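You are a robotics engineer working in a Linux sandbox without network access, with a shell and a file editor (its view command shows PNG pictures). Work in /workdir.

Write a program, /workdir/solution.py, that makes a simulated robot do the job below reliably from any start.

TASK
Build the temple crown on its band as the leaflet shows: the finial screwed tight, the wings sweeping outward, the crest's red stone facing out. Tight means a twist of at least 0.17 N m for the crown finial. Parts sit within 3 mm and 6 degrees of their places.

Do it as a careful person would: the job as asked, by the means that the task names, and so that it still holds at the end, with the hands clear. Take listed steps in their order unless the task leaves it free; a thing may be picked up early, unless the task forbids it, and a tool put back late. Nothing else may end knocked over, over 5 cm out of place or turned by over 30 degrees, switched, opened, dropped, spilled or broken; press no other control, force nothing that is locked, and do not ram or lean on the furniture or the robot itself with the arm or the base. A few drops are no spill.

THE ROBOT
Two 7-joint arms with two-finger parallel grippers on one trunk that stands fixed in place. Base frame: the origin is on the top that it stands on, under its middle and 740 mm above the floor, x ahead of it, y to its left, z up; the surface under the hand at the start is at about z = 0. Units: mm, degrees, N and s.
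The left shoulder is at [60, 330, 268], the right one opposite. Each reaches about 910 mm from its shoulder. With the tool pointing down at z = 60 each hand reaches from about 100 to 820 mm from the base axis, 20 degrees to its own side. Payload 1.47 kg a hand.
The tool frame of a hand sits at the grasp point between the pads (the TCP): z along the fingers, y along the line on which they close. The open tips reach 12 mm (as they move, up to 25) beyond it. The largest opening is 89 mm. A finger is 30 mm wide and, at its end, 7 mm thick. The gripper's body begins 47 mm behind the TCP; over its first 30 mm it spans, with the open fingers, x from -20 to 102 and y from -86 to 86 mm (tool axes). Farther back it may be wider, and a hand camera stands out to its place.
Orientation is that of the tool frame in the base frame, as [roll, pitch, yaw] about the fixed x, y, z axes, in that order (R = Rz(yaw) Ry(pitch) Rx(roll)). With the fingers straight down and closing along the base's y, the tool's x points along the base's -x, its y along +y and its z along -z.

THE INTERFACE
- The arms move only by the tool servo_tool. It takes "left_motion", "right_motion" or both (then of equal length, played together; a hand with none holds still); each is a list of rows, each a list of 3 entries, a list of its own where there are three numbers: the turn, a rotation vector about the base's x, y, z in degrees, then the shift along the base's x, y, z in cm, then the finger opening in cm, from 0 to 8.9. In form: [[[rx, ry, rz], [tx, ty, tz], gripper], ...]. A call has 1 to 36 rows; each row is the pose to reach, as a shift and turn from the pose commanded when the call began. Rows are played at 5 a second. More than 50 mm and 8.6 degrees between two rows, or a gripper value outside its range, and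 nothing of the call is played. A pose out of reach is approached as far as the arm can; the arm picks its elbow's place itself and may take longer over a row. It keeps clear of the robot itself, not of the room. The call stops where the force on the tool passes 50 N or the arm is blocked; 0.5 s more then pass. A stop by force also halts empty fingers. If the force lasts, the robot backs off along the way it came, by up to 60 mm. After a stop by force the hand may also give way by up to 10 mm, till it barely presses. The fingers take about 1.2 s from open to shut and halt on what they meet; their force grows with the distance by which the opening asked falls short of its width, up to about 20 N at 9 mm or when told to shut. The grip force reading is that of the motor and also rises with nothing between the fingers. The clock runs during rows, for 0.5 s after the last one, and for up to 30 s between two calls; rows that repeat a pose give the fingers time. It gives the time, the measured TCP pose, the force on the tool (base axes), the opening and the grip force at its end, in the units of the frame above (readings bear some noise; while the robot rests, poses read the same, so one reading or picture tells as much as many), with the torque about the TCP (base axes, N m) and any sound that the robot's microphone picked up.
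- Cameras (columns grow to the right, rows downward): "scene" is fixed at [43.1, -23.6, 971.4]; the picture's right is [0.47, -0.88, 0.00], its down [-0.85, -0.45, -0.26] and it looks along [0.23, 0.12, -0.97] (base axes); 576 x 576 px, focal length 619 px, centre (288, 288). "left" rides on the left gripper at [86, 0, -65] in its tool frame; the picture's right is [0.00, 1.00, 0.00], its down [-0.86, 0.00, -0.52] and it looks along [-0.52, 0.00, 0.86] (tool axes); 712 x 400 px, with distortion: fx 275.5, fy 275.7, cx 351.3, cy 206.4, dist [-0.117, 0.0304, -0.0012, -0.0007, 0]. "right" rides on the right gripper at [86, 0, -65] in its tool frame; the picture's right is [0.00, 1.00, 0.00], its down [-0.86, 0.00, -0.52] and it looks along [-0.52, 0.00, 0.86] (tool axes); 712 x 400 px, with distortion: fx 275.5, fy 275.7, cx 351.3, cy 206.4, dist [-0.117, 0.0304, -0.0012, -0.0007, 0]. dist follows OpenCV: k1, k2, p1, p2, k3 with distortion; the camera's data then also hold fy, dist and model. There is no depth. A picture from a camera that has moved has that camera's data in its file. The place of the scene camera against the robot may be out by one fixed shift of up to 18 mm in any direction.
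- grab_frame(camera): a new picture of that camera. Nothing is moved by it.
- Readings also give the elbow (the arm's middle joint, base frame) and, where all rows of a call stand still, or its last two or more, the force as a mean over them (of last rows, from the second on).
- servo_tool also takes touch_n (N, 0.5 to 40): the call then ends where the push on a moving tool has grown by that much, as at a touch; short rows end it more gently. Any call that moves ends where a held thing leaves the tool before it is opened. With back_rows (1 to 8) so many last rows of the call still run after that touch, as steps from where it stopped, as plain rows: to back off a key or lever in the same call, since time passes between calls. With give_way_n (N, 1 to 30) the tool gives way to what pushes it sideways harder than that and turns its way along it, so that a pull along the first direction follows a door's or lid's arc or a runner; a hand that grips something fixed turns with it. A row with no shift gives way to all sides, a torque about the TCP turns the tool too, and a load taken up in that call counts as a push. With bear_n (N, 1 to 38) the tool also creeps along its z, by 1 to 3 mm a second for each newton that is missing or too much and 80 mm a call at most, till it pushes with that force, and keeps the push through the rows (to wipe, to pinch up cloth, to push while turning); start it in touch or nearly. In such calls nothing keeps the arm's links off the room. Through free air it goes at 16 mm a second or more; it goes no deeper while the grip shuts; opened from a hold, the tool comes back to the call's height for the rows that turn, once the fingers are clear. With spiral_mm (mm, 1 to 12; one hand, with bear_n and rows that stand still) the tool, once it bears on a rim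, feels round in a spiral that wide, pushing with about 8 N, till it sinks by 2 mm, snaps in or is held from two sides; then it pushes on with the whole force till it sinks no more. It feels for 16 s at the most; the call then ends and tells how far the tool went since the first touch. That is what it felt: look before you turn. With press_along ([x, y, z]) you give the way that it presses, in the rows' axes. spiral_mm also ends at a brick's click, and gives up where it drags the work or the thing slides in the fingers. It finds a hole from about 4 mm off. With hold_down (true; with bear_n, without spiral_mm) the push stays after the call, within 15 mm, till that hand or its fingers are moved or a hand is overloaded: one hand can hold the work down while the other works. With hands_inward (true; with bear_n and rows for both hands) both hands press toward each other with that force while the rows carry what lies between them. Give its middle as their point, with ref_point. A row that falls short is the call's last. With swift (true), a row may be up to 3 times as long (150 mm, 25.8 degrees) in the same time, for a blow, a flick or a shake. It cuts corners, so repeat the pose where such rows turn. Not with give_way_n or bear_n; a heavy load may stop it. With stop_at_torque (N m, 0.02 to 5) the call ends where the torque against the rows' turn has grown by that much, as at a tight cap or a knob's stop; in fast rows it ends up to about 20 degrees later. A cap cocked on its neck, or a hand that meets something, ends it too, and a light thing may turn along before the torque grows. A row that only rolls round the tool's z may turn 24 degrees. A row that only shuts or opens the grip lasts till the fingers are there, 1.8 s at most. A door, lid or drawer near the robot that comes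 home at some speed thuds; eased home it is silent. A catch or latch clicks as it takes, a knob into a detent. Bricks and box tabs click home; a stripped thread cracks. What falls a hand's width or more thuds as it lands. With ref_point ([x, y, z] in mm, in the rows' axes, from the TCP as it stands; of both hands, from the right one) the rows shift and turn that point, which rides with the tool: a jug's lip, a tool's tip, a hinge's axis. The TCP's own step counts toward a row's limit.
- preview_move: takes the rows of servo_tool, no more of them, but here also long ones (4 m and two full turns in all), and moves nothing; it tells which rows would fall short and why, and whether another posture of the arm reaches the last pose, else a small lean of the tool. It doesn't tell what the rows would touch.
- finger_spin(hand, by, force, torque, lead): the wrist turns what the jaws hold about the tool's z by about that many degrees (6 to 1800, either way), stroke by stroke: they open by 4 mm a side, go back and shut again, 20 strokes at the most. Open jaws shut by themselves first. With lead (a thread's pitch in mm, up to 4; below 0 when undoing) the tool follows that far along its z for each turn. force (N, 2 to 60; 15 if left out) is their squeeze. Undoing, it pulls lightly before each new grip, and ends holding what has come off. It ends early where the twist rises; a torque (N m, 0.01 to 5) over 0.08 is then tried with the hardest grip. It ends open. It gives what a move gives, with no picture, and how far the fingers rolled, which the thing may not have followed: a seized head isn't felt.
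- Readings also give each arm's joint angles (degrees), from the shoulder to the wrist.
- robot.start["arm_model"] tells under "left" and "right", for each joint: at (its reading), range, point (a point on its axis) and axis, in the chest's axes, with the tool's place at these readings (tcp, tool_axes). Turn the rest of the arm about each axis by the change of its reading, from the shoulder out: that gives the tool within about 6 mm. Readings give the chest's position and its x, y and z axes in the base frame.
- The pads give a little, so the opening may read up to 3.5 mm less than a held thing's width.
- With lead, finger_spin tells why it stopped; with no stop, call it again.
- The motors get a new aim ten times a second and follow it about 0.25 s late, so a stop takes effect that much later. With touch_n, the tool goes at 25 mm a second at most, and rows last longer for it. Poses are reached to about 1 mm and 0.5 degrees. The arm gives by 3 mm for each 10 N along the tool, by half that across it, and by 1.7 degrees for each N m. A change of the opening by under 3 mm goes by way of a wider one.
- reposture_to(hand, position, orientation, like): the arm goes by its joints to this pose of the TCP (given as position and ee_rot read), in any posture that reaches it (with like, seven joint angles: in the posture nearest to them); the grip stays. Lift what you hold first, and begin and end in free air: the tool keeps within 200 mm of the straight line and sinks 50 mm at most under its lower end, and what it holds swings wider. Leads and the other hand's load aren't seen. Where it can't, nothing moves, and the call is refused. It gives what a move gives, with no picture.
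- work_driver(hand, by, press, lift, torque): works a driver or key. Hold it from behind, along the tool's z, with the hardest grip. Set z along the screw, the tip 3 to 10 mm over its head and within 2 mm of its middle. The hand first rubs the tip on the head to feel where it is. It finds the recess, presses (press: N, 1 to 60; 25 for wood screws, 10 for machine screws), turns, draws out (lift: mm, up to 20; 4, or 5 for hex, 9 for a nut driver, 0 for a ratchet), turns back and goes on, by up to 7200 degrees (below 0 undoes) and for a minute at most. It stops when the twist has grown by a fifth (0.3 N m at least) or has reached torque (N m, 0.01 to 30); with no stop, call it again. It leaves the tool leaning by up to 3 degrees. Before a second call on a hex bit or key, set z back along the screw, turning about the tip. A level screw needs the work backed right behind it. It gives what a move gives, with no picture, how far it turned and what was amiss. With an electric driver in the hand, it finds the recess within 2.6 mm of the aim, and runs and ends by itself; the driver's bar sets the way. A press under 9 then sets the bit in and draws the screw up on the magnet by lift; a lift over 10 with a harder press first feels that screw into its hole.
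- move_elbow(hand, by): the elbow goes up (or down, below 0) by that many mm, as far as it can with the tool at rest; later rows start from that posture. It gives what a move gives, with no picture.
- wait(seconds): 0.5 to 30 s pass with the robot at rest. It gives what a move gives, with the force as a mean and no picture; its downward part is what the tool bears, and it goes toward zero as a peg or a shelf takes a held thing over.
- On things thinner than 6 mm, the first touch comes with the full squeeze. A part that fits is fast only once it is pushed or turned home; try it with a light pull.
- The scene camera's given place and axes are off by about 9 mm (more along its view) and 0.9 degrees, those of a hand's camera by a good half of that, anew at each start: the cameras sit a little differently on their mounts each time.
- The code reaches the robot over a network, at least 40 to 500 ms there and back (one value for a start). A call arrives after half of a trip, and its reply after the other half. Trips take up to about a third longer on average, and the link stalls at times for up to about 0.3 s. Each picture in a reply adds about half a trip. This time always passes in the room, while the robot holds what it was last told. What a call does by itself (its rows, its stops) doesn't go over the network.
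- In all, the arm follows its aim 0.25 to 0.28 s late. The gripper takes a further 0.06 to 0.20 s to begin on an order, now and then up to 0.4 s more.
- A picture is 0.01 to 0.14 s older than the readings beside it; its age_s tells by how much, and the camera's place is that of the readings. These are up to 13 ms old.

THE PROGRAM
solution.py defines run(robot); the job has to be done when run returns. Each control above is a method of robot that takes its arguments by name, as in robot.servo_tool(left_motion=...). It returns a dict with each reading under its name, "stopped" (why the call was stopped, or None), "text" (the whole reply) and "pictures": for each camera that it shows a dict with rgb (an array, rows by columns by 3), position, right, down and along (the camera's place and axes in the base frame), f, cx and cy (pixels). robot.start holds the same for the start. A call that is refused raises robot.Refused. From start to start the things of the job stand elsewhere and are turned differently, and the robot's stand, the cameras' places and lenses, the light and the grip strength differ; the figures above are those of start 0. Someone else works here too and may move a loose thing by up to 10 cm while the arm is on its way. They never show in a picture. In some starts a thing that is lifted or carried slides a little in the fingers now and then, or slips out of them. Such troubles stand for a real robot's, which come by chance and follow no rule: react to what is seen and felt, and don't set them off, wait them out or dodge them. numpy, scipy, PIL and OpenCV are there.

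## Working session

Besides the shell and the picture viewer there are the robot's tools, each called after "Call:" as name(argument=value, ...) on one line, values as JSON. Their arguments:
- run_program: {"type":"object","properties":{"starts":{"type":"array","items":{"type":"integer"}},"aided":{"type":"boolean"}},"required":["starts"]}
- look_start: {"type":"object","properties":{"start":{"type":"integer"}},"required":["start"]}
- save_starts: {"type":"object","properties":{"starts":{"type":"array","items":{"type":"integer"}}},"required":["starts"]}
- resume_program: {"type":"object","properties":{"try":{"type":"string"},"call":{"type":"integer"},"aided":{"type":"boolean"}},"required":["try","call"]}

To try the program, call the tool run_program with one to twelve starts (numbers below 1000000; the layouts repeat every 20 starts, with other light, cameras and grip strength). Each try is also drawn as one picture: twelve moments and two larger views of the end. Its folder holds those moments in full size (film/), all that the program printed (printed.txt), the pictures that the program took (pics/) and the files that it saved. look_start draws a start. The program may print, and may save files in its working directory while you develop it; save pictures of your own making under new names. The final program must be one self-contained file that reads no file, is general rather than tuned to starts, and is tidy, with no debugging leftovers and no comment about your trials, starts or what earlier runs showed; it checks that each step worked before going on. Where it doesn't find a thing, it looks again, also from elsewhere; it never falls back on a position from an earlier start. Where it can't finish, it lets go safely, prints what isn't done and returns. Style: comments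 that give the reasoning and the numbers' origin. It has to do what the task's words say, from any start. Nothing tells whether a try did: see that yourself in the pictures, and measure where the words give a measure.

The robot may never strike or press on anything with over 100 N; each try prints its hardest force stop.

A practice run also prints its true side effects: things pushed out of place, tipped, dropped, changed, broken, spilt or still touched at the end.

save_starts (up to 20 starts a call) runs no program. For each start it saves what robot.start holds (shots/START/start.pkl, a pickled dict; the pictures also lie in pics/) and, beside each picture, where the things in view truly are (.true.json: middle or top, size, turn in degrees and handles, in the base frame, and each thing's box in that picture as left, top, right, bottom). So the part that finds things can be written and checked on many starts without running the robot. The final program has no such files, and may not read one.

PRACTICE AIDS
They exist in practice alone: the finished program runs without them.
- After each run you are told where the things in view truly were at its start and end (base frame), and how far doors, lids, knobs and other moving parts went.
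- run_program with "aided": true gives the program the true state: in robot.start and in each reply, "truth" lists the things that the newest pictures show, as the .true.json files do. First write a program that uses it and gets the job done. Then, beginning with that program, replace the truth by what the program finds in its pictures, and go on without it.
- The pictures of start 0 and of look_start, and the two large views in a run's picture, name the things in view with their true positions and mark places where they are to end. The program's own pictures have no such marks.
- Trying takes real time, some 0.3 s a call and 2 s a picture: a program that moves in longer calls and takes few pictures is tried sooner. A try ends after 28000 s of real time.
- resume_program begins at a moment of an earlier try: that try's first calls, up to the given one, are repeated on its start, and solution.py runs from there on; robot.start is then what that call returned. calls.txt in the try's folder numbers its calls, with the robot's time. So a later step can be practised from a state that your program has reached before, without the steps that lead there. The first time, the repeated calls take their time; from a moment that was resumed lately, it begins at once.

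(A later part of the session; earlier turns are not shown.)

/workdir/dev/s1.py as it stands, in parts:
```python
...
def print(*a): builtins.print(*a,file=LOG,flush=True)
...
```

Call:
run_program(starts=[114,115,116,117,118,119])

```text
start 114: the program ran to its end; ended at 1550 s after 837 calls; force stops 0; side effects: none; picture: runs/049_start114/film.png
truly, at the start (base frame, mm): bedded crown band middle [380.0, 137.0, 85.0], turned 171.0 degrees; large crown tier middle [169.0, 182.0, 28.0], turned -163.0 degrees; medium crown tier middle [440.0, 5.0, 26.0], turned 65.0 degrees; small crown tier middle [102.0, -97.0, 12.0], turned 53.0 degrees; round crown fan middle [355.0, -250.0, 60.0], turned -90.0 degrees; leaf crest middle [195.0, -250.0, 48.0], turned -90.0 degrees; crown wing middle [275.0, -205.0, 46.0], turned -90.0 degrees; crown wing middle [275.0, -305.0, 46.0], turned -90.0 degrees; crown finial middle [122.0, 109.0, 21.0], turned -67.0 degrees; red work board middle [320.0, -50.0, 13.0], turned -90.0 degrees; crown leaflet middle [610.0, -16.0, 133.0], turned -87.0 degrees; blue work t-shirt middle [299.0, 390.0, 50.0]; washing basket middle [385.0, 394.0, 30.0], turned -90.0 degrees; yellow polishing cloth middle [541.0, 341.0, 20.0]
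truly, at the end (base frame, mm): bedded crown band middle [380.0, 137.0, 85.0], turned 171.0 degrees; large crown tier middle [380.0, 137.0, 81.0], turned -151.0 degrees; medium crown tier middle [381.0, 137.0, 110.0], turned -49.0 degrees; small crown tier middle [380.0, 137.0, 135.0], turned -167.0 degrees; round crown fan middle [374.0, 97.0, 94.0], turned 170.0 degrees; leaf crest middle [387.0, 177.0, 82.0], turned 171.0 degrees; crown wing middle [328.0, 145.0, 80.0], turned 171.0 degrees; crown wing middle [433.0, 129.0, 80.0], turned -9.0 degrees; crown finial middle [380.0, 137.0, 168.0], turned -74.0 degrees; folded blue t-shirt middle [345.0, -536.0, 29.0], turned -90.0 degrees; folded blue t-shirt middle [359.0, -534.0, 9.0], turned -91.0 degrees
truly, parts that move: red gift box inner wall turns from 90 (shut) to 0 (open) degrees: -0 at the start, -0 to -0 on the way, -0 at the end; red gift box left front ear turns from 90 (shut) to 0 (open) degrees: -0 at the start, -0 to -0 on the way, -0 at the end
Trouble: the crest had to be put down for a new grip
The crown is built.

start 115: the program ran to its end; ended at 1502 s after 859 calls; force stops 0; side effects: none; picture: runs/049_start115/film.png
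truly, at the start (base frame, mm): bedded crown band middle [163.0, -89.0, 85.0], turned -178.0 degrees; large crown tier middle [452.0, -55.0, 28.0], turned 61.0 degrees; medium crown tier middle [329.0, 217.0, 26.0], turned -80.0 degrees; small crown tier middle [231.0, 245.0, 24.0], turned 57.0 degrees; round crown fan middle [355.0, -250.0, 60.0], turned -90.0 degrees; leaf crest middle [195.0, -250.0, 48.0], turned -90.0 degrees; crown wing middle [275.0, -205.0, 46.0], turned -90.0 degrees; crown wing middle [275.0, -305.0, 46.0], turned -90.0 degrees; crown finial middle [275.0, 111.0, 33.0], turned -103.0 degrees; red work board middle [320.0, -50.0, 13.0], turned -90.0 degrees; crown leaflet middle [612.0, -29.0, 133.0], turned -88.0 degrees; folded blue t-shirt middle [346.0, -536.0, 29.0], turned -89.0 degrees; folded blue t-shirt middle [359.0, -534.0, 9.0], turned -91.0 degrees; blue work t-shirt middle [299.0, 391.0, 50.0]; yellow polishing cloth middle [541.0, 341.0, 20.0]
truly, at the end (base frame, mm): bedded crown band middle [163.0, -89.0, 85.0], turned -178.0 degrees; large crown tier middle [163.0, -89.0, 81.0], turned -9.0 degrees; medium crown tier middle [164.0, -89.0, 110.0], turned 113.0 degrees; small crown tier middle [164.0, -89.0, 135.0], turned 177.0 degrees; round crown fan middle [164.0, -129.0, 94.0], turned -178.0 degrees; leaf crest middle [161.0, -49.0, 82.0], turned -178.0 degrees; crown wing middle [216.0, -88.0, 80.0], turned 2.0 degrees; crown wing middle [111.0, -90.0, 79.0], turned -178.0 degrees; crown finial middle [163.0, -89.0, 168.0], turned -157.0 degrees; wooden cloth tray middle [355.0, 595.0, 10.0], turned 0.0 degrees; folded blue t-shirt middle [346.0, -536.0, 29.0], turned -89.0 degrees; folded blue t-shirt middle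 [359.0, -534.0, 9.0], turned -91.0 degrees
truly, parts that move: red gift box inner wall turns from 90 (shut) to 0 (open) degrees: -0 at the start, -0 to -0 on the way, -0 at the end; red gift box left front ear turns from 90 (shut) to 0 (open) degrees: -0 at the start, -0 to -0 on the way, -0 at the end; red gift box wall top turns from 90 (shut) to 0 (open) degrees: -0 at the start, -0 to -0 on the way, -0 at the end
Trouble: the right arm was stopped on its way: stopped in row 2 (right hand): the held thing left the tool; the commanded pose is now the measured one
Trouble: the crest did not come up with the hand
The crown is built.

start 116: the program ran to its end; ended at 1558 s after 889 calls; force stops 0; side effects: none; picture: runs/049_start116/film.png
truly, at the start (base frame, mm): bedded crown band middle [382.0, -89.0, 85.0], turned 80.0 degrees; large crown tier middle [163.0, -74.0, 28.0], turned -96.0 degrees; medium crown tier middle [274.0, 41.0, 26.0], turned -99.0 degrees; small crown tier middle [426.0, 201.0, 24.0], turned -7.0 degrees; round crown fan middle [355.0, -250.0, 60.0], turned -90.0 degrees; leaf crest middle [195.0, -250.0, 48.0], turned -90.0 degrees; crown wing middle [275.0, -205.0, 46.0], turned -90.0 degrees; crown wing middle [275.0, -305.0, 46.0], turned -90.0 degrees; crown finial middle [244.0, 188.0, 33.0], turned -157.0 degrees; crown leaflet middle [611.0, -21.0, 133.0], turned -89.0 degrees; red work board middle [320.0, -50.0, 13.0], turned -90.0 degrees; folded blue t-shirt middle [346.0, -536.0, 29.0], turned -89.0 degrees; folded blue t-shirt middle [359.0, -534.0, 9.0], turned -91.0 degrees; blue work t-shirt middle [299.0, 391.0, 50.0]; yellow polishing cloth middle [541.0, 341.0, 20.0]; washing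 basket middle [385.0, 394.0, 30.0], turned -90.0 degrees
truly, at the end (base frame, mm): bedded crown band middle [382.0, -89.0, 85.0], turned 80.0 degrees; large crown tier middle [382.0, -89.0, 81.0], turned -104.0 degrees; medium crown tier middle [382.0, -89.0, 110.0], turned 151.0 degrees; small crown tier middle [383.0, -89.0, 135.0], turned 25.0 degrees; round crown fan middle [343.0, -82.0, 94.0], turned 81.0 degrees; leaf crest middle [422.0, -95.0, 82.0], turned 80.0 degrees; crown wing middle [374.0, -141.0, 80.0], turned -96.0 degrees; crown wing middle [391.0, -37.0, 80.0], turned 81.0 degrees; crown finial middle [382.0, -89.0, 168.0], turned -62.0 degrees; stamped ingot middle [355.0, 870.0, 8.0], turned -80.0 degrees; purple coin case middle [275.0, 940.0, 8.0], turned -95.0 degrees; wooden cloth tray middle [355.0, 595.0, 10.0], turned 0.0 degrees; folded blue t-shirt middle [346.0, -536.0, 29.0], turned -89.0 degrees; folded blue t-shirt middle [359.0, -534.0, 9.0], turned -91.0 degrees
truly, parts that move: red gift box inner wall turns from 90 (shut) to 0 (open) degrees: -0 at the start, -0 to -0 on the way, -0 at the end; red gift box wall top turns from 90 (shut) to 0 (open) degrees: -0 at the start, -0 to -0 on the way, -0 at the end
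Trouble: the left arm was stopped on its way: stopped in row 5 (left hand): the held thing left the tool; the commanded pose is now the measured one
Trouble: the finial had to be put down for a new grip
The crown is built.

start 117: the program ran to its end; ended at 1903 s after 1020 calls; force stops 0; side effects: none; picture: runs/049_start117/film.png
truly, at the start (base frame, mm): bedded crown band middle [379.0, -162.0, 85.0], turned 64.0 degrees; large crown tier middle [450.0, -5.0, 28.0], turned 124.0 degrees; small crown tier middle [204.0, -192.0, 24.0], turned -64.0 degrees; round crown fan middle [355.0, -350.0, 60.0], turned -90.0 degrees; leaf crest middle [195.0, -350.0, 48.0], turned -90.0 degrees; crown wing middle [275.0, -305.0, 46.0], turned -90.0 degrees; crown wing middle [275.0, -405.0, 46.0], turned -90.0 degrees; crown finial middle [280.0, 115.0, 33.0], turned -168.0 degrees; crown leaflet middle [610.0, -157.0, 133.0], turned -91.0 degrees; red work board middle [320.0, -150.0, 13.0], turned -90.0 degrees; folded blue t-shirt middle [345.0, -636.0, 29.0], turned -90.0 degrees; folded blue t-shirt middle [359.0, -634.0, 9.0], turned -91.0 degrees
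truly, at the end (base frame, mm): bedded crown band middle [379.0, -162.0, 85.0], turned 64.0 degrees; large crown tier middle [379.0, -163.0, 81.0], turned -37.0 degrees; medium crown tier middle [379.0, -162.0, 110.0], turned 147.0 degrees; small crown tier middle [380.0, -162.0, 135.0], turned 157.0 degrees; round crown fan middle [343.0, -144.0, 94.0], turned 63.0 degrees; leaf crest middle [415.0, -180.0, 82.0], turned 64.0 degrees; crown wing middle [355.0, -209.0, 80.0], turned -116.0 degrees; crown wing middle [402.0, -115.0, 80.0], turned 64.0 degrees; crown finial middle [379.0, -162.0, 168.0], turned 142.0 degrees; folded blue t-shirt middle [345.0, -636.0, 29.0], turned -90.0 degrees; folded blue t-shirt middle [359.0, -634.0, 9.0], turned -91.0 degrees; wooden cloth tray middle [355.0, 495.0, 10.0], turned 0.0 degrees
truly, parts that move: red gift box left front ear turns from 90 (shut) to 0 (open) degrees: -0 at the start, -0 to -0 on the way, -0 at the end; red gift box inner wall turns from 90 (shut) to 0 (open) degrees: -0 at the start, -0 to -0 on the way, -0 at the end; red gift box wall top turns from 90 (shut) to 0 (open) degrees: -0 at the start, -0 to -0 on the way, -0 at the end; red gift box front wall turns from 90 (shut) to 0 (open) degrees: -0 at the start, -0 to -0 on the way, -0 at the end
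Trouble: the medium tier is no longer where it was
Trouble: the right arm was stopped on its way: stopped in row 6 (right hand): the held thing left the tool; the commanded pose is now the measured one
Trouble: the medium tier had to be put down for a new grip
Trouble: the medium tier had to be put down for a new grip
The crown is built.

start 118: the program ran to its end; ended at 1994 s after 1005 calls; force stops 0; side effects: none; picture: runs/049_start118/film.png
truly, at the start (base frame, mm): bedded crown band middle [370.0, 37.0, 85.0], turned -85.0 degrees; large crown tier middle [385.0, 291.0, 28.0], turned -156.0 degrees; medium crown tier middle [168.0, 56.0, 26.0], turned -14.0 degrees; small crown tier middle [115.0, -102.0, 12.0], turned 92.0 degrees; round crown fan middle [355.0, -150.0, 60.0], turned -90.0 degrees; leaf crest middle [195.0, -150.0, 48.0], turned -90.0 degrees; crown wing middle [275.0, -105.0, 46.0], turned -90.0 degrees; crown wing middle [275.0, -205.0, 46.0], turned -90.0 degrees; crown finial middle [132.0, 150.0, 21.0], turned -27.0 degrees; red work board middle [320.0, 50.0, 13.0], turned -90.0 degrees; crown leaflet middle [618.0, 57.0, 133.0], turned -91.0 degrees; folded blue t-shirt middle [346.0, -436.0, 29.0], turned -89.0 degrees; folded blue t-shirt middle [359.0, -434.0, 9.0], turned -91.0 degrees; blue work t-shirt middle [299.0, 491.0, 50.0]
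truly, at the end (base frame, mm): bedded crown band middle [370.0, 37.0, 85.0], turned -85.0 degrees; large crown tier middle [370.0, 37.0, 81.0], turned -137.0 degrees; medium crown tier middle [370.0, 37.0, 110.0], turned -94.0 degrees; small crown tier middle [370.0, 37.0, 135.0], turned -33.0 degrees; round crown fan middle [410.0, 41.0, 94.0], turned -85.0 degrees; leaf crest middle [330.0, 34.0, 82.0], turned -85.0 degrees; crown wing middle [375.0, -15.0, 80.0], turned -85.0 degrees; crown wing middle [365.0, 89.0, 80.0], turned 95.0 degrees; crown finial middle [370.0, 37.0, 168.0], turned 165.0 degrees; wooden cloth tray middle [355.0, 695.0, 10.0], turned 0.0 degrees; stamped ingot middle [355.0, 970.0, 8.0], turned -80.0 degrees; blue work t-shirt middle [299.0, 491.0, 50.0]; washing basket middle [385.0, 494.0, 30.0], turned -90.0 degrees; folded blue t-shirt middle [346.0, -436.0, 29.0], turned -89.0 degrees; round gilt casket middle [435.0, 1040.0, 10.0], turned -90.0 degrees
Trouble: the right arm was stopped on its way: stopped (right hand): the held thing left the tool; the commanded pose is now the measured one
Trouble: the wing had to be put down for a new grip
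Trouble: the wing had to be put down for a new grip
The crown is built.

start 119: the program ran to its end; ended at 1562 s after 815 calls; force stops 0; side effects: none; picture: runs/049_start119/film.png
truly, at the start (base frame, mm): bedded crown band middle [342.0, -89.0, 85.0], turned 104.0 degrees; large crown tier middle [133.0, 9.0, 22.0], turned 170.0 degrees; medium crown tier middle [230.0, 157.0, 26.0], turned 47.0 degrees; small crown tier middle [341.0, -228.0, 24.0], turned -96.0 degrees; round crown fan middle [355.0, -300.0, 60.0], turned -90.0 degrees; leaf crest middle [195.0, -300.0, 48.0], turned -90.0 degrees; crown wing middle [275.0, -255.0, 46.0], turned -90.0 degrees; crown wing middle [275.0, -355.0, 46.0], turned -90.0 degrees; crown finial middle [294.0, 132.0, 33.0], turned 81.0 degrees; crown leaflet middle [608.0, -179.0, 133.0], turned -90.0 degrees; red work board middle [320.0, -100.0, 13.0], turned -90.0 degrees; yellow polishing cloth middle [541.0, 291.0, 20.0]
truly, at the end (base frame, mm): bedded crown band middle [342.0, -89.0, 85.0], turned 104.0 degrees; large crown tier middle [343.0, -89.0, 81.0], turned 153.0 degrees; medium crown tier middle [343.0, -89.0, 110.0], turned 44.0 degrees; small crown tier middle [342.0, -88.0, 135.0], turned 135.0 degrees; round crown fan middle [303.0, -99.0, 94.0], turned 104.0 degrees; leaf crest middle [381.0, -80.0, 82.0], turned 104.0 degrees; crown wing middle [355.0, -140.0, 80.0], turned -75.0 degrees; crown wing middle [329.0, -38.0, 80.0], turned 104.0 degrees; crown finial middle [342.0, -89.0, 168.0], turned -153.0 degrees; folded blue t-shirt middle [346.0, -586.0, 29.0], turned -89.0 degrees; folded blue t-shirt middle [359.0, -584.0, 9.0], turned -91.0 degrees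; wooden cloth tray middle [355.0, 545.0, 10.0], turned 0.0 degrees
truly, parts that move: red gift box inner wall turns from 90 (shut) to 0 (open) degrees: -0 at the start, -0 to -0 on the way, -0 at the end; red gift box left front ear turns from 90 (shut) to 0 (open) degrees: -0 at the start, -0 to -0 on the way, -0 at the end; red gift box wall top turns from 90 (shut) to 0 (open) degrees: -0 at the start, -0 to -0 on the way, -0 at the end; red gift box front wall turns from 90 (shut) to 0 (open) degrees: -0 at the start, -0 to -0 on the way, -0 at the end
Trouble: the large tier is no longer where it was
Trouble: the left arm was stopped on its way: stopped in row 5 (left hand): the held thing left the tool; the commanded pose is now the measured one
The crown is built.
```

```bash
cd /workdir && cmp solution.py runs/049_start119/solution.py && cmp solution.py runs/048_start110/solution.py && echo same; grep -n '^import\|^from' solution.py; grep -n -i 'truth\|pickle\|imwrite\|\bopen(\|start [0-9]\|trial\|debug' solution.py; python3 - <<'EOF'
import numpy as np
# band(x,y,yaw); 3 tiers; fan, crest, wing, wing (x,y,yaw); finial
D={110:[(372,6,-179),(372,5),(372,7),(372,5),(373,-34,-180),(372,46,-178),(319,5,-179),(424,8,1),(372,6)],
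111:[(167,-112,-105),(167,-112),(166,-111),(167,-113),(207,-123,-105),(128,-101,-105),(153,-162,-105),(181,-61,75),(167,-112)],
112:[(222,-73,104),(223,-73),(221,-73),(222,-72),(183,-83,-76),(261,-63,104),(235,-124,-76),(210,-22,103),(222,-73)],
113:[(184,-17,16),(183,-17),(184,-17),(184,-16),(173,22,16),(195,-55,16),(234,-3,17),(134,-31,-164),(184,-17)],
114:[(380,137,171),(380,137),(381,137),(380,137),(374,97,170),(387,177,171),(328,145,171),(433,129,-9),(380,137)],
115:[(163,-89,-178),(163,-89),(164,-89),(164,-89),(164,-129,-178),(161,-49,-178),(216,-88,2),(111,-90,-178),(163,-89)],
116:[(382,-89,80),(382,-89),(382,-89),(383,-89),(343,-82,81),(422,-95,80),(374,-141,-96),(391,-37,81),(382,-89)],
117:[(379,-162,64),(379,-163),(379,-162),(380,-162),(343,-144,63),(415,-180,64),(355,-209,-116),(402,-115,64),(379,-162)],
118:[(370,37,-85),(370,37),(370,37),(370,37),(410,41,-85),(330,34,-85),(375,-15,-85),(365,89,95),(370,37)],
119:[(342,-89,104),(343,-89),(343,-89),(342,-88),(303,-99,104),(381,-80,104),(355,-140,-75),(329,-38,104),(342,-89)]}
for s,r in D.items():
    b=r[0]; a=np.radians(b[2]); R=np.array([[np.cos(a),np.sin(a)],[-np.sin(a),np.cos(a)]])
    L=[R@(np.array(p[:2])-b[:2]) for p in r[1:]]
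    G=[(0,0)]*3+[(0,40),(0,-40),(52.3*np.sign(L[5][0]),0),(52.3*np.sign(L[6][0]),0),(0,0)]
    w=lambda d,m=360:abs((d+m/2)%m-m/2)
    ang=[w(r[4][2]-b[2],180),w(r[5][2]-b[2])]+[w(r[k+1][2]-b[2]-180*(L[k][0]<0)) for k in(5,6)]
    print(s,'max mm %.1f'%max(np.linalg.norm(l-g) for l,g in zip(L,G)),'max deg',max(ang))
EOF
```

```text
same
8:import collections
9:import functools
10:import itertools
12:import cv2
13:import numpy as np
14:from scipy.spatial.transform import Rotation
110 max mm 1.1 max deg 1.0
111 max mm 1.5 max deg 0.0
112 max mm 1.0 max deg 1.0
113 max mm 1.0 max deg 1.0
114 max mm 1.4 max deg 1.0
115 max mm 1.1 max deg 0.0
116 max mm 1.2 max deg 4.0
117 max mm 1.1 max deg 1.0
118 max mm 0.5 max deg 0.0
119 max mm 1.0 max deg 1.0
```

View /workdir/runs/049_start116/film.png

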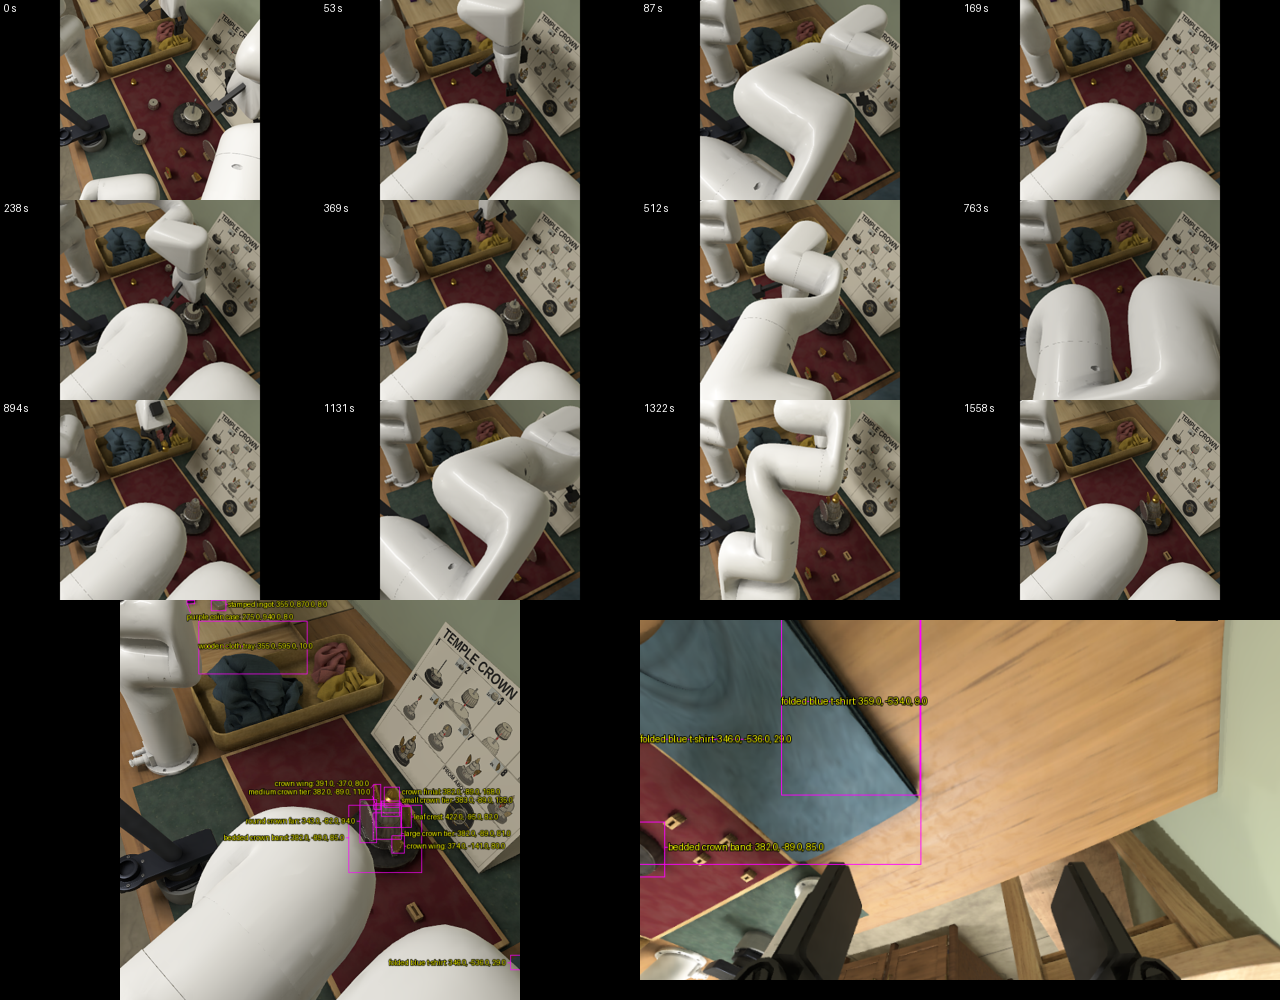

